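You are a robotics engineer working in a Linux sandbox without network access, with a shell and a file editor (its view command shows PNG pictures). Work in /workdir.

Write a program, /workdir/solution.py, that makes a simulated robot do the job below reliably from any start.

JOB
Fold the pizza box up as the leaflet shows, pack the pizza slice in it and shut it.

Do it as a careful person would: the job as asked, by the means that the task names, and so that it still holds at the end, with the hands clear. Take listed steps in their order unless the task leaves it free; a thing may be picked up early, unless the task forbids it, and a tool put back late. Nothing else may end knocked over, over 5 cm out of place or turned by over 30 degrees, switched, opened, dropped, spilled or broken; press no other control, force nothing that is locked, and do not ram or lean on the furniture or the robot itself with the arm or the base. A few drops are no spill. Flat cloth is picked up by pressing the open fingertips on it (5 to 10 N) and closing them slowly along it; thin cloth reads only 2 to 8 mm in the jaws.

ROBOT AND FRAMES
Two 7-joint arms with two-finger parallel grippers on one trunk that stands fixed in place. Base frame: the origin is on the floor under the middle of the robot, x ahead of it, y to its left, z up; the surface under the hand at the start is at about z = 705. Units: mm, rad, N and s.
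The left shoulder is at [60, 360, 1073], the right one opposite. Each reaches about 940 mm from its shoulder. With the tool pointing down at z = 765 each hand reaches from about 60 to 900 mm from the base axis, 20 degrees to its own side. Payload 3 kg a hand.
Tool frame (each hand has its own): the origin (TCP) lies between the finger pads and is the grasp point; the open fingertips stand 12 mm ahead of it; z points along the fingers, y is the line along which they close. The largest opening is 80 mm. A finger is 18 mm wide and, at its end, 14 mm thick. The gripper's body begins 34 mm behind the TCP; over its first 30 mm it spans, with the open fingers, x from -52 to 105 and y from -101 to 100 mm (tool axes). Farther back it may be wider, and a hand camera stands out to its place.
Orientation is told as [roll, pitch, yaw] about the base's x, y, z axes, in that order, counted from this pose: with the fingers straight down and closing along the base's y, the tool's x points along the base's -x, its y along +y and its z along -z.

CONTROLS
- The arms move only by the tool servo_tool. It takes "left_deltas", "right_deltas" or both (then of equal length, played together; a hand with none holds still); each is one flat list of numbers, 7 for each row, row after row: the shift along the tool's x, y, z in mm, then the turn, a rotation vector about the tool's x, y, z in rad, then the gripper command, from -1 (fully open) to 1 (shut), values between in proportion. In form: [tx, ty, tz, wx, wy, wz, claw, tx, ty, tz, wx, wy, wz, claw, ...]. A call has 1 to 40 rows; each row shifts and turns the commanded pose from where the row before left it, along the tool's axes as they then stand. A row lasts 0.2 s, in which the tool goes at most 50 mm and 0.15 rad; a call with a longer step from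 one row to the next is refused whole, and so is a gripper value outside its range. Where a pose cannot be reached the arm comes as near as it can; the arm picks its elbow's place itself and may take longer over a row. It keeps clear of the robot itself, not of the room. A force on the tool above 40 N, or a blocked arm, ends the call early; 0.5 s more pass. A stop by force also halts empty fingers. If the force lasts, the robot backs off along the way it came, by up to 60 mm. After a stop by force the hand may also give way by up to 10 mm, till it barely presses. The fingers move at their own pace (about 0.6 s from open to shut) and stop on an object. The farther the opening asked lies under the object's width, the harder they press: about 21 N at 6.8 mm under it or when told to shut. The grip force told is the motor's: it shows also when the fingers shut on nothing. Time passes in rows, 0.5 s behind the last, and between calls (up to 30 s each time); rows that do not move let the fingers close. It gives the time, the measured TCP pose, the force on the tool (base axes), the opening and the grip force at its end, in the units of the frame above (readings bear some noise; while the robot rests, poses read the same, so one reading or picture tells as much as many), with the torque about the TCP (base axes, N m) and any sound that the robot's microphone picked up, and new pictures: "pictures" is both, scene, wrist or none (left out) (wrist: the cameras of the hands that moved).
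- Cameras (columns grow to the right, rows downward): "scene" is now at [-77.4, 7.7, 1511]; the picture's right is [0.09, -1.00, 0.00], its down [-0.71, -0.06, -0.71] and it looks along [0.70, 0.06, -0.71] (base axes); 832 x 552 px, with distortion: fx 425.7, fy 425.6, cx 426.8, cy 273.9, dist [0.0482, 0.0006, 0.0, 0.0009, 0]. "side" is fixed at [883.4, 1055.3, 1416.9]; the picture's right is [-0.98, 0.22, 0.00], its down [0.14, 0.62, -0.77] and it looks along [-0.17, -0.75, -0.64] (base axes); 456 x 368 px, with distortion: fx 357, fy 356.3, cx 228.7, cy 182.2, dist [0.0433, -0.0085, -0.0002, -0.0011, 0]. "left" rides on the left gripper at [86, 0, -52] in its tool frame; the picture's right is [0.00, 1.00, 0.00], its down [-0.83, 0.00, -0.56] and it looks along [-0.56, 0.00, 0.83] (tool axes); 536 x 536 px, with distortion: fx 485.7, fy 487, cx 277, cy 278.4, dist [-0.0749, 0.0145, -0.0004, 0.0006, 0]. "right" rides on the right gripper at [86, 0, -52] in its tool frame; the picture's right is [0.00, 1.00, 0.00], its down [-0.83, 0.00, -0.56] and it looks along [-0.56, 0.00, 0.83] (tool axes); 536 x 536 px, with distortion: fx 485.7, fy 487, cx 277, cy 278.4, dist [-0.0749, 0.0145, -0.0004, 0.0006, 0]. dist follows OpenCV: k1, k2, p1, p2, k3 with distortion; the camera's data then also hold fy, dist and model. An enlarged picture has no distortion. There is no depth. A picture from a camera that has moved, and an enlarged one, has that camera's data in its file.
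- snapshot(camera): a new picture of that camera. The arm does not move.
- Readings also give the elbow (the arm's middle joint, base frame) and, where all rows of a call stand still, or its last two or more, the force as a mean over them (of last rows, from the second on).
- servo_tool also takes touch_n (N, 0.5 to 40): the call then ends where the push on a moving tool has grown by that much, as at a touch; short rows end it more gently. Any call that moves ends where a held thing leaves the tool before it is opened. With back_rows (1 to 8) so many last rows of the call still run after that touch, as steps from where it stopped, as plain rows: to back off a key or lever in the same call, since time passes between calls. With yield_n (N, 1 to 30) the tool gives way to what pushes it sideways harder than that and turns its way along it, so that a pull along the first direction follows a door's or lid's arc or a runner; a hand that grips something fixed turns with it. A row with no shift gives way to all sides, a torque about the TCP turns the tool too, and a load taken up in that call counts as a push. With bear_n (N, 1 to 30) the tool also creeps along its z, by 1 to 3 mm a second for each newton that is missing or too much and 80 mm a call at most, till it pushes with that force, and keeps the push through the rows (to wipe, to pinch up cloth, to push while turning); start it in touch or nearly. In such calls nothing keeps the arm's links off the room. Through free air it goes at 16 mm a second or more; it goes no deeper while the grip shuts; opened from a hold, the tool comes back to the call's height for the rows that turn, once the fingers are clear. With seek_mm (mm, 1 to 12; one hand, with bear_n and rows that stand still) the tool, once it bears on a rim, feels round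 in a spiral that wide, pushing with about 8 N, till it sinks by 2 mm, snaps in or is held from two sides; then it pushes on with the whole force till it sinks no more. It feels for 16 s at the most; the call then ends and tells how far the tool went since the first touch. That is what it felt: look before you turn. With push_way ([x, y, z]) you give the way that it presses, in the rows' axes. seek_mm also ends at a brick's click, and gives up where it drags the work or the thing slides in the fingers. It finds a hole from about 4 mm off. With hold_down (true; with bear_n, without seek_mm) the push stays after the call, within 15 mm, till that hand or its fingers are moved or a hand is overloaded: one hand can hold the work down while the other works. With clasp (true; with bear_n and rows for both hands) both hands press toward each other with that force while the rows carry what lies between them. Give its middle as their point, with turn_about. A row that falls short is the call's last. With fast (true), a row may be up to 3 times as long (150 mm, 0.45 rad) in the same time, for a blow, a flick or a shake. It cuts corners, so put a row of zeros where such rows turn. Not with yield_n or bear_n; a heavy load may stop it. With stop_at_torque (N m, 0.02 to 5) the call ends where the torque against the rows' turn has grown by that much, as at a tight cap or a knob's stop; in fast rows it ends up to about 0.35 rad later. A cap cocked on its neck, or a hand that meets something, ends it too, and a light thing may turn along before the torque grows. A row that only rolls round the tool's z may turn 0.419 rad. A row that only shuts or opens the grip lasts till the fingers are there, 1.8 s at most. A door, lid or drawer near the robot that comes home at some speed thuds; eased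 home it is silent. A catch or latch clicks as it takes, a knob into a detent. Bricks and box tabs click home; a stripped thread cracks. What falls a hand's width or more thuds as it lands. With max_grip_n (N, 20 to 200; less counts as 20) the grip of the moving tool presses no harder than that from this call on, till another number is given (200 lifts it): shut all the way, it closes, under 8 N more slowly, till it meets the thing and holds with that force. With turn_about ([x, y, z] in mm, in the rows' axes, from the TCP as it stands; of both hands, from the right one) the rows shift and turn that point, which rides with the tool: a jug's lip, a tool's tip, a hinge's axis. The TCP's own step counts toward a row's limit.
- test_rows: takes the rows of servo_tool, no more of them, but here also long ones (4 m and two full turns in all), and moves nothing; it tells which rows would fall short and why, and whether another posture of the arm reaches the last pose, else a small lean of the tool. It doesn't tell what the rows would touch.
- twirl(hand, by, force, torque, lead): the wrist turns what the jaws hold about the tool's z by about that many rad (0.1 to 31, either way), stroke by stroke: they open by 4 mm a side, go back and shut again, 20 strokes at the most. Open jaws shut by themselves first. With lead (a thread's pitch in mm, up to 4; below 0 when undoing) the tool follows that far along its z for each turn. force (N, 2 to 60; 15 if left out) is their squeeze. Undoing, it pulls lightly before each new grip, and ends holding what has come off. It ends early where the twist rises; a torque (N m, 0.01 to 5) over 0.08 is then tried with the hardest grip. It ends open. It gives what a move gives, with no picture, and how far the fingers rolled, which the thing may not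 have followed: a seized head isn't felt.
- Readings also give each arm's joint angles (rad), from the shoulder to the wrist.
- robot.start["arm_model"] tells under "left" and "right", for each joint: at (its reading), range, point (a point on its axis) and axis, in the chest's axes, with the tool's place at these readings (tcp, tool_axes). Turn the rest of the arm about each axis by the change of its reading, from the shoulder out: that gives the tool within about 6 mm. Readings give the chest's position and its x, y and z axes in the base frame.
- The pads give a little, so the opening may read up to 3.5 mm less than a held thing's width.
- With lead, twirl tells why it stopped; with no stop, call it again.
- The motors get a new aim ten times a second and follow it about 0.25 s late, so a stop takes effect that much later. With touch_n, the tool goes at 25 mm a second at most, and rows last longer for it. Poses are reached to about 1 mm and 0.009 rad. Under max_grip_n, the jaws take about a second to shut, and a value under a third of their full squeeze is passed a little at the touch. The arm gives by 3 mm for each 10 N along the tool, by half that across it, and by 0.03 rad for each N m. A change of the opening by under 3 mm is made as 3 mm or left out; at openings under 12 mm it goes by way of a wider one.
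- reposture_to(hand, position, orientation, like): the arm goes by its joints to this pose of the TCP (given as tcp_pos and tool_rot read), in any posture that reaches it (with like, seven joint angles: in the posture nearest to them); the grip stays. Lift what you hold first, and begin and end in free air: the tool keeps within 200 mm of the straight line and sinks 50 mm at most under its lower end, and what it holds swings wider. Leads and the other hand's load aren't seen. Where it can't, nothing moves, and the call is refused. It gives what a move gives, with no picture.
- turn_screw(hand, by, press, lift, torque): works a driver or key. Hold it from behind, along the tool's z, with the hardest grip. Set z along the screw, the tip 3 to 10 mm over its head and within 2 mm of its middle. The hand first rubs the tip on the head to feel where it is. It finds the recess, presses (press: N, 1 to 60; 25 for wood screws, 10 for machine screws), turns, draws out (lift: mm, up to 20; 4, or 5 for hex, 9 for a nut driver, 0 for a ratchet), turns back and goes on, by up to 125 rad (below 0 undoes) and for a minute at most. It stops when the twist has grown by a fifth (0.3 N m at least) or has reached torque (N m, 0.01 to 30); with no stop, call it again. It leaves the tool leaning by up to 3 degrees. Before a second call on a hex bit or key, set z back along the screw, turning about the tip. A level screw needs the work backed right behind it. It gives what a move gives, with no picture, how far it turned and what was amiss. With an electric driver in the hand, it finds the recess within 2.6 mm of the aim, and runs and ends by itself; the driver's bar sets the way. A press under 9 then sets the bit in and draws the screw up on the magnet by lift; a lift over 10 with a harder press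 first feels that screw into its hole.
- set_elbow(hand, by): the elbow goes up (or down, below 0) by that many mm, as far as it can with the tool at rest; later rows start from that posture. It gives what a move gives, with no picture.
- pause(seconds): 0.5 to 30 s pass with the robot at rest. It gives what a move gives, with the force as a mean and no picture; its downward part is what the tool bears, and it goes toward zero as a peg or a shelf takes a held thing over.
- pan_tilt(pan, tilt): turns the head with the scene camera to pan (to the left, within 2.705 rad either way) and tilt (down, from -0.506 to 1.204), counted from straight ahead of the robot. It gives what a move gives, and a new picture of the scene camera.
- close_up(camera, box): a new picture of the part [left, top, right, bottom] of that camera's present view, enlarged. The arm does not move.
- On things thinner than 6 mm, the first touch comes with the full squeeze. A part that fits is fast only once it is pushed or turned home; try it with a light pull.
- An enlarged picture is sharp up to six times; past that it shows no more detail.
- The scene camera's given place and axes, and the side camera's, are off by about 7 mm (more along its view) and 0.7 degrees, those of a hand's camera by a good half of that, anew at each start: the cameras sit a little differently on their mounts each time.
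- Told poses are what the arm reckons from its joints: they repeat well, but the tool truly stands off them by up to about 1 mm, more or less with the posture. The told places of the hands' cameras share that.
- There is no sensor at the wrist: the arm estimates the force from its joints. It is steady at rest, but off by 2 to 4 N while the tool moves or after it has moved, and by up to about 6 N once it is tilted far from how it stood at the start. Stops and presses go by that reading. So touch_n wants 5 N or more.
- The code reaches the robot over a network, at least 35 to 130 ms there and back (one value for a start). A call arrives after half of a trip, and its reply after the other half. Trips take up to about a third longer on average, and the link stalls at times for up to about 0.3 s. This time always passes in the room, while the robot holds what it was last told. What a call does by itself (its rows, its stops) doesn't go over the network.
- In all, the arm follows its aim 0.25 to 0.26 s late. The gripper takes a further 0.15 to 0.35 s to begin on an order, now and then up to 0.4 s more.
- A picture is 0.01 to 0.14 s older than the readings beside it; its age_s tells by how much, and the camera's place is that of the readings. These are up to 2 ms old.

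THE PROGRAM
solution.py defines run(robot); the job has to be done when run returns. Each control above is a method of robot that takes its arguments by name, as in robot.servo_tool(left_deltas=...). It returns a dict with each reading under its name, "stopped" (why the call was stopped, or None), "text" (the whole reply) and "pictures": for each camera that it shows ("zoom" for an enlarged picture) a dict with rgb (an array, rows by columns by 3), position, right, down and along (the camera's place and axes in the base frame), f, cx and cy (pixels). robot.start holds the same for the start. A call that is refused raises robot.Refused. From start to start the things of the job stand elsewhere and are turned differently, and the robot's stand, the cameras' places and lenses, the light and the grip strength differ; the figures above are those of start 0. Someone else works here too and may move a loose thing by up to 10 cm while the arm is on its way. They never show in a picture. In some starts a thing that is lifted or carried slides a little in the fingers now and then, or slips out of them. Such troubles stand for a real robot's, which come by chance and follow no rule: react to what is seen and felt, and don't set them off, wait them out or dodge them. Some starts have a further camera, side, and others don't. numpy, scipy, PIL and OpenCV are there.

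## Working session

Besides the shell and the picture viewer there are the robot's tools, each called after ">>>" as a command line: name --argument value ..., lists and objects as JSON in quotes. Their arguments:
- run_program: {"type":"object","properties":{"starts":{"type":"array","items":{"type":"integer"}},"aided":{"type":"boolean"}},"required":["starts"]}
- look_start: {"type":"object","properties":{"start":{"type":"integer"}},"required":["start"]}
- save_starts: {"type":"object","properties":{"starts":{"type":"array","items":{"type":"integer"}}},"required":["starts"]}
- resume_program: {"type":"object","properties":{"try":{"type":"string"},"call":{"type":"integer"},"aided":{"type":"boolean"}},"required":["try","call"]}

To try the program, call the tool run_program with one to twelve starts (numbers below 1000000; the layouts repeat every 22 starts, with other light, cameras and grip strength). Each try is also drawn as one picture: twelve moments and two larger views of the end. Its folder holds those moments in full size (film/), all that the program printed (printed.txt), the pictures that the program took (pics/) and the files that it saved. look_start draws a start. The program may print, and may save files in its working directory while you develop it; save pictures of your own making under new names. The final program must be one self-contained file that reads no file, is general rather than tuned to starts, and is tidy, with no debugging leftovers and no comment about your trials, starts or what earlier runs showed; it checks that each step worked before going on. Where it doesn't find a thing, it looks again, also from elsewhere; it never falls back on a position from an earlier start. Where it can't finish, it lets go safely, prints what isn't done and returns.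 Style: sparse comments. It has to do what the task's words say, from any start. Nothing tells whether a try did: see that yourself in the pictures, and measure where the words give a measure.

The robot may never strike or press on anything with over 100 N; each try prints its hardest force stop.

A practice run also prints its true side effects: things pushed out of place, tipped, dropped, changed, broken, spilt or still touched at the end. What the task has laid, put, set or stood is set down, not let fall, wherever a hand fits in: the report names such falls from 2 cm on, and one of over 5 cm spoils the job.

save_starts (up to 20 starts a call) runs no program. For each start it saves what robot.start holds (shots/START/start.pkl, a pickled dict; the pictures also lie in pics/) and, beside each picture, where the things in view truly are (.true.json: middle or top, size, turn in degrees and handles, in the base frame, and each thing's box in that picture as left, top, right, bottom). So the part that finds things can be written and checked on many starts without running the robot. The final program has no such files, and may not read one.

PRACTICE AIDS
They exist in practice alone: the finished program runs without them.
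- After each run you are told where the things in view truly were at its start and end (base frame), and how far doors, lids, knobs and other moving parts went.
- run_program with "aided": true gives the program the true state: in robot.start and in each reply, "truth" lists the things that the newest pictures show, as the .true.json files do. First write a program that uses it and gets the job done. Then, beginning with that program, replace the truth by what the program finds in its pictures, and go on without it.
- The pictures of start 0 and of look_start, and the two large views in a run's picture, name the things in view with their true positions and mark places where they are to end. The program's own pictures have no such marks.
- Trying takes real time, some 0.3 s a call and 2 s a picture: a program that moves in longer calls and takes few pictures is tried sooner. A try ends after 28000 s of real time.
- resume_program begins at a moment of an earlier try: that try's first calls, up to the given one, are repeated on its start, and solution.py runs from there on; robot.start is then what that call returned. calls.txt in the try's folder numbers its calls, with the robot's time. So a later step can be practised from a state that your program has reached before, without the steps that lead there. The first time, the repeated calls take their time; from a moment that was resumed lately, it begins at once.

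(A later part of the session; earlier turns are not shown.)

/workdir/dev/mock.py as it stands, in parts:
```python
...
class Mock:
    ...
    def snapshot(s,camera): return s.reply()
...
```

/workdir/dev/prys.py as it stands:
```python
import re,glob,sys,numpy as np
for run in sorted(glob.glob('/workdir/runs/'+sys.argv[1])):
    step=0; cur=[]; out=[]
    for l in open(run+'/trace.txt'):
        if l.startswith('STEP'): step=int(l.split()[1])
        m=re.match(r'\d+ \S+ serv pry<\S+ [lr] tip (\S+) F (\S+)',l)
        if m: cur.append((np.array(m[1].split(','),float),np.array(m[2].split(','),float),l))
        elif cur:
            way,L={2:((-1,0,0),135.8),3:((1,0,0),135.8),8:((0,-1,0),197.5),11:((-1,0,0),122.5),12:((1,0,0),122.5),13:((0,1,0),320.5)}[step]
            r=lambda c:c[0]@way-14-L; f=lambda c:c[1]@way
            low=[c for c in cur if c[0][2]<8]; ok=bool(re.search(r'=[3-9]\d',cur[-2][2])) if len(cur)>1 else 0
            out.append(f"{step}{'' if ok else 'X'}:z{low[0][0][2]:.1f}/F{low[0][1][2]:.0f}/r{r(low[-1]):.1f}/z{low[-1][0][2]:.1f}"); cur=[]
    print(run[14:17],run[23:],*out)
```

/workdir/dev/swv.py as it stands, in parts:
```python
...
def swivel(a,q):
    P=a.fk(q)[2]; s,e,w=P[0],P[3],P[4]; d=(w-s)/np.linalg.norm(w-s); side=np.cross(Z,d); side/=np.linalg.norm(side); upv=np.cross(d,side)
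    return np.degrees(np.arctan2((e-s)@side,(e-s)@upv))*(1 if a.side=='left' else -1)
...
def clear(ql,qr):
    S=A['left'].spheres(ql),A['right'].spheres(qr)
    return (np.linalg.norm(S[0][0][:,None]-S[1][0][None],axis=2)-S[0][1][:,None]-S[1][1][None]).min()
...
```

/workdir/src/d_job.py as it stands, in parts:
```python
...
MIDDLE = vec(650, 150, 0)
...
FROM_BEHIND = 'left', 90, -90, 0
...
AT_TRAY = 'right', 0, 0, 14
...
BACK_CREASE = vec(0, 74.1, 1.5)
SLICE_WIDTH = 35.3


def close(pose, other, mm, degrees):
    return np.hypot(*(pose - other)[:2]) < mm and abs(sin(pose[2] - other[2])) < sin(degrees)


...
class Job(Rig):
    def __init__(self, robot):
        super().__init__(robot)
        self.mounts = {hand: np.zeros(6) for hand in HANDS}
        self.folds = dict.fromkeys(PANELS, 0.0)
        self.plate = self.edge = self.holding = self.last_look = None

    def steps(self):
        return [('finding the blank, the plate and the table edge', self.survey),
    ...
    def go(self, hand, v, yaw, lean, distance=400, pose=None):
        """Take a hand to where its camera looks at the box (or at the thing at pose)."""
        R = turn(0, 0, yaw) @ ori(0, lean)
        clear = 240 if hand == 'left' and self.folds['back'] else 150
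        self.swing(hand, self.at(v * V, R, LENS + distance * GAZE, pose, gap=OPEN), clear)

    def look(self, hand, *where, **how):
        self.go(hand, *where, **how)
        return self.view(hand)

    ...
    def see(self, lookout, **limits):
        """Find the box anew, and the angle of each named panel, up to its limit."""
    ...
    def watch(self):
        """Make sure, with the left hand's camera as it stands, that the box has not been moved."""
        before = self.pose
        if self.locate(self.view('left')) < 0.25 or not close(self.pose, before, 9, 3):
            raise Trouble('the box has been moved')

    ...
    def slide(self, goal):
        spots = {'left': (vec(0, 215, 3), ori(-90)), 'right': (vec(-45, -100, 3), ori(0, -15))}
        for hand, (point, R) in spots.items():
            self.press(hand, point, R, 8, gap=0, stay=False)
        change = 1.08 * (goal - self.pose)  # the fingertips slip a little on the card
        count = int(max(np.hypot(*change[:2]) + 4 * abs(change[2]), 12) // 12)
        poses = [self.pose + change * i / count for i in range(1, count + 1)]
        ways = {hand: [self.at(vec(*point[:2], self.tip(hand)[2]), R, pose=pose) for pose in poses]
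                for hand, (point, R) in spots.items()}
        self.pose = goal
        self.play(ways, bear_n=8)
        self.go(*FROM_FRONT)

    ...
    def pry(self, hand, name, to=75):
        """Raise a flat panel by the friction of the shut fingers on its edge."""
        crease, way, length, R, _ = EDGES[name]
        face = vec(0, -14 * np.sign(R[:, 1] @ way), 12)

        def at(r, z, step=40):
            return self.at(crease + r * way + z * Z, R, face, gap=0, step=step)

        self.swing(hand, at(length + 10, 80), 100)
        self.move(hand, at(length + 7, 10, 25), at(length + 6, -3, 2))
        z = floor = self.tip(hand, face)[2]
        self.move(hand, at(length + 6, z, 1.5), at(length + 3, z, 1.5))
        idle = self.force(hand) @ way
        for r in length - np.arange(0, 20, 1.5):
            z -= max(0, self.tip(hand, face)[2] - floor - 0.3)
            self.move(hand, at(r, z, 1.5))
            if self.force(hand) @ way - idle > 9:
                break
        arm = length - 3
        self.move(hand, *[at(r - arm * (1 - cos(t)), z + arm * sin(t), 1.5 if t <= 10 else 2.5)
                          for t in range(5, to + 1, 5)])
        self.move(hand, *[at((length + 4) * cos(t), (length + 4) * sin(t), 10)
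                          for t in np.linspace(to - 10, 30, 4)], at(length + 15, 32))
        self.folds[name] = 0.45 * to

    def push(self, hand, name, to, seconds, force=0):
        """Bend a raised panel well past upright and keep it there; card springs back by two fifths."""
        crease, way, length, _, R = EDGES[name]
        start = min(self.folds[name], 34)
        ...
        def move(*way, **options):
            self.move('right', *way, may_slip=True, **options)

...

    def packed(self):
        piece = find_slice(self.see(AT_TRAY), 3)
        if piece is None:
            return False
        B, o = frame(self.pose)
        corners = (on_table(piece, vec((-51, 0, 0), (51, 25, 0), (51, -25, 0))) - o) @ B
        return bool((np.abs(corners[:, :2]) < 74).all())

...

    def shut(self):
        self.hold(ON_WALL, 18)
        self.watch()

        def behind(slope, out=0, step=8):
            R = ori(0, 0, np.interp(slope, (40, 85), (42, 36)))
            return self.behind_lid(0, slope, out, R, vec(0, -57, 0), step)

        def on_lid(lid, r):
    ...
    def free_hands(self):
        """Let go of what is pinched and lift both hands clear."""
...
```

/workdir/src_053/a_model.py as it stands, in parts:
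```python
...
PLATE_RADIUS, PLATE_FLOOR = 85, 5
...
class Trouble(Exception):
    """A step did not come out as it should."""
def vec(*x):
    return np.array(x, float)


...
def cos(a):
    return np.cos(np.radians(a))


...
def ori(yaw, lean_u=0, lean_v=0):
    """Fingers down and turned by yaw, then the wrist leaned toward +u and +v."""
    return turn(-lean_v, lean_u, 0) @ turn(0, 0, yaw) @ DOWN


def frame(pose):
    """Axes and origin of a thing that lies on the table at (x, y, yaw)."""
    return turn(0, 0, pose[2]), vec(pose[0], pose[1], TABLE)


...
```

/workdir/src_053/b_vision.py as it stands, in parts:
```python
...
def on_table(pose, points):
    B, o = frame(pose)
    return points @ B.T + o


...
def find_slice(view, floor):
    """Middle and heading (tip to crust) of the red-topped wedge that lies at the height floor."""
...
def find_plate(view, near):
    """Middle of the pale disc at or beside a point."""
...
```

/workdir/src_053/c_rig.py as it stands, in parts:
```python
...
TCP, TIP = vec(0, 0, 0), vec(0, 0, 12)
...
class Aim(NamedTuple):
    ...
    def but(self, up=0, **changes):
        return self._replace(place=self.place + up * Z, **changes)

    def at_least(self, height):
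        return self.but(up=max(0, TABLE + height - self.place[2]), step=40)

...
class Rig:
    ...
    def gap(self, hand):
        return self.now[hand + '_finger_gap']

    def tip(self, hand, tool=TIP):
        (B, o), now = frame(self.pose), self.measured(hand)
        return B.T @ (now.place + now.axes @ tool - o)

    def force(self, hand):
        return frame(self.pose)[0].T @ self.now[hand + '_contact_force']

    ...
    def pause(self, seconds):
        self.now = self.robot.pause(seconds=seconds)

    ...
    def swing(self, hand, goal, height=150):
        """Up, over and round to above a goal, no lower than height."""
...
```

```bash
cd /workdir; cp -r src src_061; python3 - <<'E'
import re
p='src/d_job.py'; s=open(p).read()
a=s.index("    def packed(self):"); b=s.index("    def shut(self):")
s=s[:a]+'''    def inside(self, piece, margin=0):
        B, o = frame(self.pose)
        corners = (on_table(piece, vec((-51, 0, 0), (51, 25, 0), (51, -25, 0))) - o) @ B
        return bool((np.abs(corners[:, :2]) < 74 + margin).all())

    def slice_floor(self, piece):
        if self.inside(piece, 12):
            return BOX_FLOOR
        return PLATE_FLOOR if np.linalg.norm(piece[:2] - self.plate) < 60 else 0

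    def seek_slice(self):
        for dx, dy, distance in ((0, 0, 340), (-60, 0, 460), (-60, -110, 440), (-60, 110, 440)):
            view = self.look('right', 0, 0, 12, distance, pose=(*self.plate + (dx, dy), 0))
            piece = find_slice(view, PLATE_FLOOR)
            if piece is not None:
                plate = find_plate(view, piece)
                self.plate = self.plate if plate is None else plate
                return piece
        raise Trouble('the slice is not to be seen')

    def over_slice(self, piece):
        """Go to above the slice and see that it lies still; gives its pose, and the hand's yaw on it."""
        for _ in range(4):
            piece = self.seek_slice() if piece is None else piece
            floor, facing = self.slice_floor(piece), 0 if cos(piece[2]) > -0.2 else 180
            self.swing('right', self.at(vec(0, 0, floor + 100), ori(facing), TCP, piece, gap=SLICE_WIDTH + 16), 100)
            seen = find_slice(self.view('right'), floor)
            if seen is not None and close(seen, piece, 3, 3):
                return (seen + piece) / 2 if abs(seen - piece)[2] < 3 else seen, facing
            piece = seen
        raise Trouble('the slice does not lie still')

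    def take_slice(self, piece, facing):
        """Held back from the opening asked, the jaws would crush it. So they close beside its narrow end,
        move up the wedge till it just fits, and only then make their least step."""
        height = self.slice_floor(piece) + SLICE_GRIP

        def at(along, **how):
            return self.at(vec(along, 0, height), ori(facing), TCP, piece, **how)

        self.move('right', at(1).but(up=50), max_grip_n=200)
        self.move('right', at(1, step=5), touch_n=9)
        self.move('right', at(1, gap=SLICE_WIDTH + 0.5))
        self.move('right', at(13, step=1.5), may_slip=True)
        for along in (12, 10.5, 9, 7, 5):
            self.move('right', at(along), may_slip=True)
            if self.grip_force() < 0.3:
                break
        loose = self.gap('right')
        for step in (2, 2.4):
            self.move('right', at(along, gap=loose - step), may_slip=True)
            if self.grip_force() > 1.2:
                return at(along)
            if self.gap('right') < loose - 1:
                break
        raise Trouble('the jaws closed beside the slice')

    def grip_force(self):
        """The reading is noisy, so it is taken as a mean."""
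        readings = []
        for _ in range(4):
            self.pause(0.5)
            readings.append(self.now['right_gripper_force'])
        return np.mean(readings)

    def holds_slice(self):
        return self.now['right_gripper_force'] > 0.8 and not self.now['stopped'] or self.grip_force() > 0.4

    def carry(self, *way):
        for aim in way:
            for _ in range(5):
                self.move('right', aim, may_slip=True)
                arrived = not self.now['stopped']
                if not self.holds_slice():
                    raise Trouble('the slice has slipped out of the jaws')
                if arrived:
                    break

    def set_down(self, place):
        self.carry(place.but(up=30, step=15), place.but(up=10, step=10))
        self.move('right', place.but(step=4), may_slip=True)
        self.move('right', place.but(gap=SLICE_WIDTH + 11), may_slip=True)
        self.move('right', *[place.but(gap=SLICE_WIDTH + 11)] * 2, place.but(up=90, step=20))

    def pack(self):
        """A slice that has slipped into the box is taken up again and set down properly."""
        self.holding = None
        self.swivel['right'] = 30
        self.go(*FROM_BEHIND)
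        piece = find_slice(self.see(AT_TRAY), BOX_FLOOR)
        if piece is None or not self.inside(piece, 12):
            piece = None
        elif self.laid and self.inside(piece):
            return
        self.laid = False
        piece, facing = self.over_slice(piece)
        grip = self.take_slice(piece, facing)
        place = self.at(vec(8 * cos(facing), 3, BOX_FLOOR + SLICE_GRIP), ori(facing), TCP)
        try:
            self.carry(grip.but(up=20, step=5), grip.but(up=80, step=12), place.but(up=82, step=20))
            self.watch()
        except Trouble:
            if self.holds_slice():
                self.carry(self.aim['right'].at_least(115), grip.but(up=80, step=20))
                self.set_down(grip)
            raise
        self.set_down(place)
        self.laid = True
        piece = find_slice(self.see(AT_TRAY), BOX_FLOOR)
        if piece is None or not self.inside(piece):
            raise Trouble('the slice is not in the box')

'''+s[b:]
s=s.replace("SLICE_WIDTH = 35.3\n","SLICE_WIDTH, SLICE_GRIP, BOX_FLOOR = 35.3, 28.5, 3.5\n")
s=s.replace("        self.plate = self.edge = self.holding = self.last_look = None\n","        self.plate = self.edge = self.holding = self.last_look = None\n        self.laid = False\n")
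old=s[s.index("        idle = self.force(hand) @ way\n"):s.index("        arm = length - 3\n")]
new='''        idle, r = self.force(hand) @ way, length + 1.5
        for _ in range(20):
            r -= 1.5
            z -= max(0, self.tip(hand, face)[2] - floor - 0.3)
            self.move(hand, at(r, z, 1.5))
            here = self.tip(hand, face)
            short = (here - crease) @ way - length
            if self.force(hand) @ way - idle > 9 and short > 1.5:  # caught on the edge of the table
                floor, r = max(here[2] + 0.9, 0.5), length + short + 1
                z += floor - here[2]
                self.move(hand, at(r, z, 1.5))
            elif self.force(hand) @ way - idle > 9 or r < length - 19:
                break
'''
s=s.replace(old,new)
open(p,'w').write(s)
E
python3 dev/prys.py "053*" | cut -c1-200 | head -60; grep -n -B3 -A25 'slide' runs/053_start56/trace.txt | cut -c1-230 | sed -n 1,60p
```

```text
053 10 2X:z-1.7/F2/r3.8/z-1.4 2X:z-0.2/F2/r3.8/z1.5 2X:z-3.3/F1/r4.6/z-4.6 2X:z-2.3/F2/r4.0/z-2.0
053 117 2:z-1.3/F-1/r-8.9/z-1.2 3:z1.8/F10/r-10.9/z1.7 8:z0.9/F7/r-2.2/z0.8 11:z2.1/F12/r-2.5/z2.2 12:z2.1/F6/r-1.6/z2.8 13:z1.5/F9/r-3.8/z1.7
053 13 2:z1.6/F10/r-3.5/z1.8 3:z1.8/F8/r-4.3/z1.9 8:z1.0/F11/r-1.9/z1.1 11:z1.9/F13/r-2.1/z2.2 12:z2.2/F11/r-4.6/z2.2 13:z1.2/F7/r-2.6/z1.6
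053 31 2:z-0.7/F0/r-7.3/z-0.9 3:z1.7/F8/r-4.4/z1.7 8:z0.6/F10/r-4.6/z0.9 11:z2.2/F12/r-4.2/z2.4 12:z2.1/F8/r-1.5/z3.2 13:z1.5/F6/r-2.5/z1.6
053 44 2:z-0.6/F1/r-6.6/z-0.8 3:z1.5/F6/r-6.0/z1.9 8:z1.1/F8/r-1.5/z1.4 11:z-1.9/F1/r-4.1/z-1.7 12:z2.5/F8/r-4.0/z2.8 13:z1.5/F11/r-3.9/z1.6
053 5 2:z-1.1/F-1/r-7.8/z-1.4 3:z1.3/F8/r-6.2/z1.3 8:z1.5/F10/r-2.1/z1.3 11:z-1.7/F-0/r-7.2/z-2.5 12:z1.9/F8/r-5.1/z2.3 13:z1.0/F7/r-2.1/z1.2
053 56 2X:z-2.3/F1/r5.4/z-1.7 2X:z-0.8/F0/r5.8/z-0.3 2X:z-1.2/F1/r5.7/z-1.0 2:z1.4/F12/r-4.0/z1.8 3:z1.6/F13/r-5.8/z1.8 8:z1.5/F9/r-1.1/z1.9 11:z1.9/F11/r-7.7/z2.2 12:z2.3/F5/r-3.6/z3.2 13:z1.6/F8/r-3
053 61 2:z-1.6/F2/r-9.2/z-3.1 3:z1.4/F5/r-4.6/z2.4 8:z1.5/F6/r-2.6/z1.8 11:z-1.6/F0/r-4.3/z-1.6 12:z2.0/F8/r-5.2/z2.6 13:z1.3/F10/r-2.3/z1.3
053 7 2:z0.1/F-2/r-8.4/z-0.0 3:z2.1/F8/r-7.1/z2.2 8:z1.2/F9/r-3.5/z1.5 11X:z1.8/F5/r6.7/z2.2 11:z2.6/F10/r-7.3/z2.7 12:z2.6/F5/r-3.4/z3.6 13:z1.5/F5/r-2.7/z1.8
053 8 2X:z-1.3/F1/r4.4/z-0.8 2X:z-1.4/F2/r4.6/z-1.1 2X:z-2.9/F1/r4.8/z-3.8 2X:z-1.2/F1/r4.2/z-1.0
7-5  snap view<view @601.0,223.1,25.5 
8-  SEE  (-1.2,-1.6,-0.2 q0.9)
9-6 7.6 serv swing<press l tip -0.7,215.1,137.9 F -0.9,-0.0,0.4 g 0.0 20.6N @601.0,223.1,25.5 
10:7 9.8 serv press<slide l tip -0.3,214.9,3.5 F -0.1,1.0,0.4 g 0.0 20.5N @601.0,223.1,25.5 
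11-8 12.0 serv bear<bear_down l tip -0.3,214.9,3.1 F -3.1,2.5,8.4 g 0.0 20.8N @601.0,223.1,25.5 
12-9 15.4 serv swing<press r tip -44.6,-101.0,138.9 F -0.5,1.0,-1.0 g 0.0 18.5N @601.0,223.1,25.5 
13:10 18.3 serv press<slide r tip -44.8,-99.4,7.2 F -1.2,-0.5,-1.0 g 0.0 17.8N @601.0,223.1,25.5 
14-11 20.5 serv bear<bear_down r tip -45.0,-99.5,5.8 F -4.1,-2.4,8.8 g 0.0 17.7N @601.7,223.2,25.7 
15:12 25.2 serv slide<place_blank l tip 3.0,215.7,3.1 F -4.2,0.6,8.6 g 0.0 20.8N r tip -51.7,-95.7,5.6 F 7.9,-1.5,12.5 g 0.0 18.4N @527.2,244.0,-6.5 
16-13 26.8 serv swing<go r tip -55.2,-95.9,131.3 F 0.5,0.6,-1.1 g 0.0 18.3N @527.2,244.0,-6.5 
17-14 30.1 serv swing<go r tip 0.4,-197.3,268.3 F -1.1,-0.5,-0.7 g 79.9 0.0N @527.1,243.9,-6.5 
18-15 31.4 repo keep_elbow<swing @527.2,243.7,-6.5 
19-16 33.0 repo keep_elbow<swing @527.2,243.7,-6.5 
20-17 34.6 serv swing<go l tip 2.5,215.1,135.0 F 0.8,1.7,0.9 g 0.0 21.0N @527.2,243.7,-6.5 
21-18 36.2 serv swing<go l tip 0.5,227.9,268.9 F 0.2,1.1,0.9 g 80.1 0.1N @527.3,243.7,-6.5 
22-19  snap view<view @527.3,243.7,-6.5 
23-  SEE  (-6.3,-1.5,-0.3 q0.9)
24-20 39.1 serv swing<press l tip -0.6,214.8,137.6 F -0.7,0.5,-0.1 g 0.0 21.3N @527.2,243.7,-6.5 
25-21 40.4 repo keep_elbow<swing @527.2,243.7,-6.5 
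26-22 41.9 repo keep_elbow<swing @527.2,243.7,-6.5 
27-23 43.2 repo keep_elbow<swing @527.2,243.7,-6.5 
28:24 45.4 serv press<slide l tip 0.2,215.2,3.6 F -0.3,1.6,0.5 g 0.0 20.9N @527.2,243.7,-6.5 
29-25 47.6 serv bear<bear_down l tip 0.3,215.2,3.4 F -2.7,1.3,8.7 g 0.0 20.4N @527.2,243.7,-6.5 
30-26 50.8 serv swing<press r tip -45.2,-99.4,139.3 F 0.3,-0.4,-0.8 g 0.0 21.4N @527.2,243.7,-6.5 
31:27 53.0 serv press<slide r tip -45.1,-99.1,7.6 F -0.7,0.3,-0.2 g 0.0 20.7N @527.2,243.7,-6.5 
32-28 55.2 serv bear<bear_down r tip -45.0,-99.3,5.6 F -1.6,-2.8,7.9 g 0.0 20.9N @527.2,243.7,-6.5 
33:29 56.1 serv slide<place_blank l tip -6.5,217.3,3.4 F -1.2,1.0,0.4 g 4.8 0.2N r tip -40.5,-97.4,6.1 F 0.6,0.4,-1.4 g 0.0 20.8N @526.0,244.2,-7.6 !stopped in row 1 (left hand): the force on the tool passed its limit at 40 N (the
34-30 58.7 serv free_hands<recover l tip -6.6,216.9,237.8 F -0.6,1.6,1.0 g 0.0 0.1N r tip -40.2,-99.7,237.9 F 2.6,-0.0,-2.0 g 0.0 21.4N @526.0,244.2,-7.6 
35-31 59.9 serv swing<go r tip -40.5,-99.1,263.0 F 0.6,0.4,-2.0 g 0.0 20.6N @526.0,244.2,-7.6 
36-32 63.1 serv swing<go r tip 0.1,-198.0,267.9 F 0.3,1.3,-1.2 g 80.1 0.2N @526.0,244.3,-7.7 
37-33 64.3 serv swing<go l tip -6.4,217.6,262.6 F -1.2,0.8,1.0 g 0.0 0.0N @526.0,244.3,-7.7 
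38-34 65.8 serv swing<go l tip -0.3,228.1,268.2 F 1.3,-0.3,0.3 g 79.9 0.2N @526.0,244.3,-7.7 
39-35 66.8 serv swing<go l tip -0.3,228.1,268.2 F 1.0,-0.2,0.3 g 79.9 0.1N @526.0,244.3,-7.7 
40-36  snap view<view @526.0,244.3,-7.7 
41-  SEE  (-5.5,-4.7,-0.9 q0.9)
42-STEP 1
43-37 68.0 serv swing<go l tip -0.7,227.8,268.0 F -0.2,0.1,-0.9 g 79.9 0.0N @526.0,244.3,-7.7 
44-38  snap view<view @526.0,244.3,-7.7 
45-  SEE  (-6.0,-3.5,-0.4 q0.9)
46-39 73.4 serv swing<go l tip -68.9,50.4,267.4 F -0.1,1.2,0.4 g 79.9 0.1N @526.0,244.2,-7.7 
47-40 74.3 repo keep_elbow<swing @526.0,244.2,-7.7 
48-41 75.6 repo keep_elbow<swing @526.0,244.2,-7.7 
49-42  snap view<view @526.0,244.2,-7.7 
50-43 78.7 serv swing<go l tip -77.0,150.0,291.2 F -0.3,0.1,0.7 g 79.9 0.1N @526.0,244.2,-7.6 
51-44  snap view<view @526.0,244.2,-7.6 
52-45 81.8 serv swing<go l tip -1.0,227.8,268.6 F -0.7,0.4,0.1 g 79.9 0.1N @526.0,244.3,-7.7 
53-46 82.9 repo keep_elbow<swing @526.0,244.3,-7.7 
54-47 84.5 repo keep_elbow<swing @526.0,244.3,-7.7 
55-48  snap view<view @526.0,244.3,-7.7 
56-49 89.2 serv swing<go r tip -56.0,-54.0,290.2 F -1.5,0.2,0.8 g 80.1 0.1N @526.0,244.2,-7.6 
57-50  snap view<view @526.0,244.2,-7.6 
58-51 91.8 serv swing<go r tip -76.6,-90.3,290.5 F -0.3,0.9,-1.1 g 80.1 0.1N @526.0,244.2,-7.6 
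```

```bash
cd /workdir; python3 - <<'E'
p='src/d_job.py'; s=open(p).read()
a=s.index("        z = floor = self.tip(hand, face)[2]\n"); b=s.index("        arm = length - 3\n")
s=s[:a]+'''        z = floor = self.tip(hand, face)[2]
        r = length + 3
        for _ in range(5):
            self.move(hand, at(r + 3, z, 1.5), at(r, z, 1.5))
            idle = self.force(hand) @ way
            while self.force(hand) @ way - idle < 9 and r > length - 19:
                r -= 1.5
                z -= max(0, self.tip(hand, face)[2] - floor - 0.3)
                self.move(hand, at(r, z, 1.5))
            here = self.tip(hand, face)
            reached = (here - crease) @ way
            if reached < length + 1.5:
                break
            floor, r = max(here[2] + 0.9, 0.5), reached + 1  # caught on the edge of the table
            z += floor - here[2]
        else:
            raise Trouble('the fingers do not get to the edge of the card')
'''+s[b:]
s=s.replace("count = int(max(np.hypot(*change[:2]) + 4 * abs(change[2]), 12) // 12)","count = 3 + int((np.hypot(*change[:2]) + 4 * abs(change[2])) // 14)")
open(p,'w').write(s)
open('src/x.py','w').write('''
M={5: ([631.5, -78.1], [2.27069345, 1.04835652, 1.45296561, -0.25171687, -0.29034912, 0.17017519]), 7: ([663.5, -186.8], [-2.19827748, 1.44014683, 0.35536906, -0.46876992, 0.24468591, -0.77184406]), 13: ([587.4, -284.7], [3.17788834, 1.28729477, 2.0027369, -0.00512196, 0.5790929, -0.08475844]), 61: ([769.2, -111.9], [0.5003942, 1.42467033, 1.50827391, -0.18267059, -0.42501146, 0.72871861]), 117: ([666.3, -189.4], [1.20237356, 1.00520563, 0.50089677, -0.19224862, -0.09665758, 0.18582597]), 56: ([569.4, -73.1], [-0.53034142, -2.30253211, -4.13291735, 0.2511354, -0.00398269, -0.36028214])}
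def run(robot):
    job = Job(robot)
    job.pose=MIDDLE+(0,200,0)
    job.plate=vec(650,-130)
    job.swing('left',job.aim['left']._replace(place=vec(450,480,1000)))
    job.seek_slice()
    s=min(M,key=lambda s:np.linalg.norm(job.plate-M[s][0])); job.mounts['right']=vec(*M[s][1]); home=vec(*job.seek_slice())
    f=open('grip.txt','w'); print(s,file=f); o=[]
    call=job.play
    def play(*a,**k):
        t=job.now['t']; call(*a,**k); r=job.now
        if r['right_finger_gap']<40: o.append(f"{r['right_finger_gap']}/{r['right_gripper_force']}"+('!' if r['stopped'] else ''))
    job.play=play; gf=job.grip_force
    def grip_force(): x=gf(); o.append(f'<{x:.1f}>'); return x
    job.grip_force=grip_force
    def off():
        T={t['name']:t for t in robot.snapshot(camera='right')['truth']}['pizza slice']; o.append(f"({T['centre'][0]-job.now['right_tcp_pos'][0]:.0f},{T['centre'][2]-job.now['right_tcp_pos'][2]:.0f},t{T['tilt']})")
    for k in range(8):
        o.clear()
        try:
            piece,facing=job.over_slice(home); grip=job.take_slice(piece,facing); off()
            place=job.at(vec(8,0,34),ori(0),TCP,home+(0,0,(k%3-1)*8))
            job.carry(grip.but(up=20,step=5),grip.but(up=80,step=12),grip._replace(place=grip.place+(-60,150,80),step=20)); job.pause(2); off()
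            job.carry(place.but(up=80,step=20))
            job.set_down(place)
        except Trouble as e:
            o.append(str(e)); job.free_hands()
        print(*o,file=f,flush=True)
''')
E
src/mk x
```

```text
(no output)
```

>>> run_program --starts '[5,13,7,56]' --aided true

```text
start 5: the program ran to its end; ended at 345 s after 288 calls; force stops 0; side effects: none; picture: runs/062_start5/film.png
truly, at the start (base frame, mm): pizza box middle [637.0, 255.0, 706.0], turned 14.0 degrees; pizza slice middle [630.0, -77.0, 726.0], turned -93.0 degrees; pizza box inside top [637.0, 257.0, 708.0], turned 14.0 degrees; pizza plate middle [635.0, -77.0, 714.0], turned -93.0 degrees; pizza box left back ear middle [511.0, 327.0, 706.0], turned to 0.0 degrees (shut 90.0, open 0.0); pizza box left lid wing middle [497.0, 433.0, 706.0], turned to 0.0 degrees (shut 90.0, open 0.0); pizza box left side middle [534.0, 230.0, 706.0], turned to -0.0 degrees (shut 90.0, open 0.0); pizza box back wall middle [613.0, 356.0, 706.0], turned to -0.0 degrees (shut 90.0, open 0.0); pizza box lid middle [589.0, 452.0, 706.0], turned to 0.0 degrees (shut 90.0, open 0.0); pizza box left front ear middle [558.0, 133.0, 706.0], turned to -0.0 degrees (shut 90.0, open 0.0); pizza box inner wall middle [677.0, 91.0, 706.0], turned to -0.0 degrees (shut 90.0, open 0.0); pizza box wall top middle [670.0, 122.0, 706.0], turned to -0.0 degrees (shut 90.0, open 0.0); pizza box lid flap middle [567.0, 543.0, 706.0], turned to 0.0 degrees (shut 90.0, open 0.0); pizza box front wall middle [662.0, 154.0, 706.0], turned to -0.0 degrees (shut 90.0, open 0.0); pizza box right lid wing middle [680.0, 477.0, 706.0], turned to 0.0 degrees (shut 90.0, open 0.0); pizza box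 right back ear middle [716.0, 378.0, 706.0], turned to 0.0 degrees (shut 90.0, open 0.0)
truly, at the end (base frame, mm): pizza box middle [637.0, 255.0, 706.0], turned 14.0 degrees; pizza slice middle [632.0, -78.0, 726.0], turned -93.0 degrees; pizza box inside top [637.0, 257.0, 708.0], turned 14.0 degrees; pizza plate middle [635.0, -77.0, 714.0], turned -93.0 degrees; pizza box inner wall middle [677.0, 91.0, 706.0], turned to -0.0 degrees (shut 90.0, open 0.0); pizza box wall top middle [670.0, 122.0, 706.0], turned to -0.0 degrees (shut 90.0, open 0.0); pizza box left front ear middle [558.0, 133.0, 706.0], turned to -0.0 degrees (shut 90.0, open 0.0); pizza box front wall middle [662.0, 154.0, 706.0], turned to -0.0 degrees (shut 90.0, open 0.0); pizza box left lid wing middle [497.0, 433.0, 706.0], turned to 0.0 degrees (shut 90.0, open 0.0); pizza box right front ear middle [764.0, 183.0, 706.0], turned to -0.0 degrees (shut 90.0, open 0.0); pizza box lid flap middle [567.0, 543.0, 706.0], turned to 0.0 degrees (shut 90.0, open 0.0); pizza box lid middle [589.0, 452.0, 706.0], turned to 0.0 degrees (shut 90.0, open 0.0); coffee mill drawer middle [768.0, -370.0, 737.0], slid to 0.0 (shut 0.0, open 75.0); coffee mill middle [790.0, -370.0, 788.0], turned -90.0 degrees; pizza box left back ear middle [511.0, 327.0, 706.0], turned to 0.0 degrees (shut 90.0, open 0.0); coffee pad middle [900.0, -275.0, 723.0], turned 0.0 degrees
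truly, parts that move: pizza box left back ear turns from 90 (shut) to 0 (open) degrees: 0 at the start, 0 to 0 on the way, 0 at the end; pizza box left lid wing turns from 90 (shut) to 0 (open) degrees: 0 at the start, 0 to 0 on the way, 0 at the end; pizza box left side turns from 90 (shut) to 0 (open) degrees: -0 at the start, -0 to -0 on the way, -0 at the end; pizza box back wall turns from 90 (shut) to 0 (open) degrees: -0 at the start, -0 to -0 on the way, -0 at the end; pizza box lid turns from 90 (shut) to 0 (open) degrees: 0 at the start, 0 to 0 on the way, 0 at the end; pizza box left front ear turns from 90 (shut) to 0 (open) degrees: -0 at the start, -0 to -0 on the way, -0 at the end; pizza box inner wall turns from 90 (shut) to 0 (open) degrees: -0 at the start, -0 to -0 on the way, -0 at the end; pizza box wall top turns from 90 (shut) to 0 (open) degrees: -0 at the start, -0 to -0 on the way, -0 at the end

start 13: the program ran to its end; ended at 351 s after 270 calls; force stops 0; side effects: pizza slice was dropped, not set down; pizza slice was let fall 23 cm into its place; picture: runs/062_start13/film.png
truly, at the start (base frame, mm): pizza box middle [589.0, 66.0, 706.0], turned 26.0 degrees; pizza slice middle [584.0, -278.0, 726.0], turned -76.0 degrees; pizza box inside top [588.0, 67.0, 708.0], turned 26.0 degrees; pizza plate middle [588.0, -276.0, 714.0], turned -76.0 degrees; pizza box right back ear middle [640.0, 202.0, 706.0], turned to 0.0 degrees (shut 90.0, open 0.0); pizza box right side middle [684.0, 113.0, 706.0], turned to -0.0 degrees (shut 90.0, open 0.0); pizza box back wall middle [543.0, 159.0, 706.0], turned to -0.0 degrees (shut 90.0, open 0.0); pizza box right lid wing middle [583.0, 292.0, 706.0], turned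 to 0.0 degrees (shut 90.0, open 0.0); pizza box right front ear middle [728.0, 23.0, 706.0], turned to -0.0 degrees (shut 90.0, open 0.0); pizza box left front ear middle [538.0, -71.0, 706.0], turned to -0.0 degrees (shut 90.0, open 0.0); pizza box lid middle [500.0, 247.0, 706.0], turned to 0.0 degrees (shut 90.0, open 0.0); pizza box front wall middle [635.0, -27.0, 706.0], turned to -0.0 degrees (shut 90.0, open 0.0); pizza box left back ear middle [450.0, 109.0, 706.0], turned to 0.0 degrees (shut 90.0, open 0.0); pizza box left side middle [494.0, 19.0, 706.0], turned to -0.0 degrees (shut 90.0, open 0.0); pizza box wall top middle [649.0, -57.0, 706.0], turned to -0.0 degrees (shut 90.0, open 0.0); pizza box inner wall middle [663.0, -86.0, 706.0], turned to -0.0 degrees (shut 90.0, open 0.0)
truly, at the end (base frame, mm): pizza box middle [589.0, 66.0, 706.0], turned 26.0 degrees; pizza slice middle [583.0, -278.0, 726.0], turned -77.0 degrees; pizza box inside top [588.0, 67.0, 708.0], turned 26.0 degrees; pizza plate middle [588.0, -276.0, 714.0], turned -76.0 degrees; pizza box inner wall middle [663.0, -86.0, 706.0], turned to -0.0 degrees (shut 90.0, open 0.0); pizza box left front ear middle [538.0, -71.0, 706.0], turned to -0.0 degrees (shut 90.0, open 0.0); pizza box wall top middle [649.0, -57.0, 706.0], turned to -0.0 degrees (shut 90.0, open 0.0); pizza box front wall middle [635.0, -27.0, 706.0], turned to -0.0 degrees (shut 90.0, open 0.0); pizza box left side middle [494.0, 19.0, 706.0], turned to -0.0 degrees (shut 90.0, open 0.0); coffee mill drawer middle [718.0, -570.0, 737.0], slid to 0.0 (shut 0.0, open 75.0); coffee mill middle [740.0, -570.0, 788.0], turned -90.0 degrees; pizza box right front ear middle [728.0, 23.0, 706.0], turned to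 -0.0 degrees (shut 90.0, open 0.0); pizza box lid flap middle [458.0, 332.0, 706.0], turned to 0.0 degrees (shut 90.0, open 0.0); pizza box right lid wing middle [583.0, 292.0, 706.0], turned to 0.0 degrees (shut 90.0, open 0.0); coffee mill crank middle [740.0, -637.0, 903.0], turned to 0.0 degrees (shut 0.0, open 360.0); pizza box lid middle [500.0, 247.0, 706.0], turned to 0.0 degrees (shut 90.0, open 0.0)
truly, parts that move: pizza box right back ear turns from 90 (shut) to 0 (open) degrees: 0 at the start, 0 to 0 on the way, 0 at the end; pizza box right side turns from 90 (shut) to 0 (open) degrees: -0 at the start, -0 to -0 on the way, -0 at the end; pizza box back wall turns from 90 (shut) to 0 (open) degrees: -0 at the start, -0 to -0 on the way, -0 at the end; pizza box right lid wing turns from 90 (shut) to 0 (open) degrees: 0 at the start, 0 to 0 on the way, 0 at the end; pizza box right front ear turns from 90 (shut) to 0 (open) degrees: -0 at the start, -0 to -0 on the way, -0 at the end; pizza box left front ear turns from 90 (shut) to 0 (open) degrees: -0 at the start, -0 to -0 on the way, -0 at the end; pizza box lid turns from 90 (shut) to 0 (open) degrees: 0 at the start, 0 to 0 on the way, 0 at the end; pizza box front wall turns from 90 (shut) to 0 (open) degrees: -0 at the start, -0 to -0 on the way, -0 at the end

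start 7: the program ran to its end; ended at 341 s after 264 calls; force stops 0; side effects: none; picture: runs/062_start7/film.png
truly, at the start (base frame, mm): pizza box middle [654.0, 172.0, 706.0], turned -20.0 degrees; pizza slice middle [665.0, -188.0, 726.0], turned -89.0 degrees; pizza box inside top [654.0, 174.0, 708.0], turned -20.0 degrees; pizza plate middle [669.0, -188.0, 714.0], turned -89.0 degrees; pizza box inner wall middle [597.0, 13.0, 706.0], turned to -0.0 degrees (shut 90.0, open 0.0); pizza box left side middle [554.0, 208.0, 706.0], turned to -0.0 degrees (shut 90.0, open 0.0); pizza box left back ear middle [588.0, 302.0, 706.0], turned to 0.0 degrees (shut 90.0, open 0.0); pizza box wall top middle [608.0, 43.0, 706.0], turned to -0.0 degrees (shut 90.0, open 0.0); pizza box right front ear middle [720.0, 42.0, 706.0], turned to -0.0 degrees (shut 90.0, open 0.0); pizza box left front ear middle [520.0, 114.0, 706.0], turned to -0.0 degrees (shut 90.0, open 0.0); pizza box front wall middle [619.0, 74.0, 706.0], turned to -0.0 degrees (shut 90.0, open 0.0); coffee mill middle [790.0, -470.0, 788.0], turned -90.0 degrees; pizza box left lid wing middle [634.0, 397.0, 706.0], turned to 0.0 degrees (shut 90.0, open 0.0); pizza box back wall middle [689.0, 270.0, 706.0], turned to -0.0 degrees (shut 90.0, open 0.0); coffee pad middle [900.0, -375.0, 723.0], turned 0.0 degrees; coffee pad middle [900.0, -375.0, 711.0], turned 0.0 degrees
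truly, at the end (base frame, mm): pizza box middle [654.0, 172.0, 706.0], turned -20.0 degrees; pizza slice middle [664.0, -187.0, 726.0], turned -89.0 degrees; pizza box inside top [654.0, 174.0, 708.0], turned -20.0 degrees; pizza plate middle [669.0, -188.0, 714.0], turned -89.0 degrees; pizza box inner wall middle [597.0, 13.0, 706.0], turned to -0.0 degrees (shut 90.0, open 0.0); pizza box right front ear middle [720.0, 42.0, 706.0], turned to -0.0 degrees (shut 90.0, open 0.0); pizza box wall top middle [608.0, 43.0, 706.0], turned to -0.0 degrees (shut 90.0, open 0.0); pizza box front wall middle [619.0, 74.0, 706.0], turned to -0.0 degrees (shut 90.0, open 0.0); coffee pad middle [900.0, -375.0, 723.0], turned 0.0 degrees; coffee mill middle [790.0, -470.0, 788.0], turned -90.0 degrees; coffee pad middle [900.0, -375.0, 711.0], turned 0.0 degrees; pizza box right side middle [754.0, 136.0, 706.0], turned to -0.0 degrees (shut 90.0, open 0.0); pizza box left lid wing middle [634.0, 397.0, 706.0], turned to 0.0 degrees (shut 90.0, open 0.0); pizza box left front ear middle [520.0, 114.0, 706.0], turned to -0.0 degrees (shut 90.0, open 0.0); pizza box left back ear middle [588.0, 302.0, 706.0], turned to 0.0 degrees (shut 90.0, open 0.0); pizza box left side middle [554.0, 208.0, 706.0], turned to -0.0 degrees (shut 90.0, open 0.0)
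truly, parts that move: pizza box inner wall turns from 90 (shut) to 0 (open) degrees: -0 at the start, -0 to -0 on the way, -0 at the end; pizza box left side turns from 90 (shut) to 0 (open) degrees: -0 at the start, -0 to -0 on the way, -0 at the end; pizza box left back ear turns from 90 (shut) to 0 (open) degrees: 0 at the start, 0 to 0 on the way, 0 at the end; pizza box wall top turns from 90 (shut) to 0 (open) degrees: -0 at the start, -0 to -0 on the way, -0 at the end; pizza box right front ear turns from 90 (shut) to 0 (open) degrees: -0 at the start, -0 to -0 on the way, -0 at the end; pizza box left front ear turns from 90 (shut) to 0 (open) degrees: -0 at the start, -0 to -0 on the way, -0 at the end; pizza box front wall turns from 90 (shut) to 0 (open) degrees: -0 at the start, -0 to -0 on the way, -0 at the end; pizza box left lid wing turns from 90 (shut) to 0 (open) degrees: 0 at the start, 0 to 0 on the way, 0 at the end

start 56: the program ran to its end; ended at 335 s after 267 calls; force stops 0; side effects: none; picture: runs/062_start56/film.png
truly, at the start (base frame, mm): pizza box middle [601.0, 223.0, 706.0], turned 26.0 degrees; pizza slice middle [560.0, -74.0, 726.0], turned -89.0 degrees; pizza box inside top [601.0, 225.0, 708.0], turned 26.0 degrees; pizza plate middle [565.0, -74.0, 714.0], turned -89.0 degrees; pizza box back wall middle [557.0, 317.0, 706.0], turned to -0.0 degrees (shut 90.0, open 0.0); pizza box right back ear middle [654.0, 359.0, 706.0], turned to 0.0 degrees (shut 90.0, open 0.0); pizza box right lid wing middle [598.0, 449.0, 706.0], turned to 0.0 degrees (shut 90.0, open 0.0); pizza box lid middle [514.0, 406.0, 706.0], turned to 0.0 degrees (shut 90.0, open 0.0); pizza box right side middle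 [697.0, 269.0, 706.0], turned to -0.0 degrees (shut 90.0, open 0.0); pizza box left lid wing middle [428.0, 368.0, 706.0], turned to 0.0 degrees (shut 90.0, open 0.0); pizza box lid flap middle [474.0, 490.0, 706.0], turned to 0.0 degrees (shut 90.0, open 0.0); pizza box left back ear middle [463.0, 268.0, 706.0], turned to 0.0 degrees (shut 90.0, open 0.0); coffee mill middle [740.0, -370.0, 788.0], turned -90.0 degrees; coffee mill drawer middle [718.0, -370.0, 737.0], slid to 0.0 (shut 0.0, open 75.0); pizza box left side middle [506.0, 177.0, 706.0], turned to -0.0 degrees (shut 90.0, open 0.0); pizza box inner wall middle [675.0, 71.0, 706.0], turned to -0.0 degrees (shut 90.0, open 0.0)
truly, at the end (base frame, mm): pizza box middle [601.0, 223.0, 706.0], turned 26.0 degrees; pizza slice middle [561.0, -73.0, 726.0], turned -89.0 degrees; pizza box inside top [601.0, 225.0, 708.0], turned 26.0 degrees; pizza plate middle [565.0, -74.0, 714.0], turned -89.0 degrees; pizza box left front ear middle [549.0, 87.0, 706.0], turned to -0.0 degrees (shut 90.0, open 0.0); pizza box inner wall middle [675.0, 71.0, 706.0], turned to -0.0 degrees (shut 90.0, open 0.0); pizza box wall top middle [660.0, 100.0, 706.0], turned to -0.0 degrees (shut 90.0, open 0.0); pizza box front wall middle [646.0, 130.0, 706.0], turned to -0.0 degrees (shut 90.0, open 0.0); pizza box left side middle [506.0, 177.0, 706.0], turned to -0.0 degrees (shut 90.0, open 0.0); pizza box lid flap middle [474.0, 490.0, 706.0], turned to 0.0 degrees (shut 90.0, open 0.0); pizza box lid middle [514.0, 406.0, 706.0], turned to 0.0 degrees (shut 90.0, open 0.0); pizza box left lid wing middle [428.0, 368.0, 706.0], turned to 0.0 degrees (shut 90.0, open 0.0); pizza box right front ear middle [740.0, 179.0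, 706.0], turned to -0.0 degrees (shut 90.0, open 0.0); pizza box right lid wing middle [598.0, 449.0, 706.0], turned to 0.0 degrees (shut 90.0, open 0.0); coffee mill middle [740.0, -370.0, 788.0], turned -90.0 degrees; pizza box back wall middle [557.0, 317.0, 706.0], turned to -0.0 degrees (shut 90.0, open 0.0)
truly, parts that move: pizza box back wall turns from 90 (shut) to 0 (open) degrees: -0 at the start, -0 to -0 on the way, -0 at the end; pizza box right back ear turns from 90 (shut) to 0 (open) degrees: 0 at the start, 0 to 0 on the way, 0 at the end; pizza box right lid wing turns from 90 (shut) to 0 (open) degrees: 0 at the start, 0 to 0 on the way, 0 at the end; pizza box lid turns from 90 (shut) to 0 (open) degrees: 0 at the start, 0 to 0 on the way, 0 at the end; pizza box right side turns from 90 (shut) to 0 (open) degrees: -0 at the start, -0 to -0 on the way, -0 at the end; pizza box left lid wing turns from 90 (shut) to 0 (open) degrees: 0 at the start, 0 to 0 on the way, 0 at the end; pizza box lid flap turns from 90 (shut) to 0 (open) degrees: 0 at the start, 0 to 0 on the way, 0 at the end; pizza box left back ear turns from 90 (shut) to 0 (open) degrees: 0 at the start, 0 to 0 on the way, 0 at the end
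```

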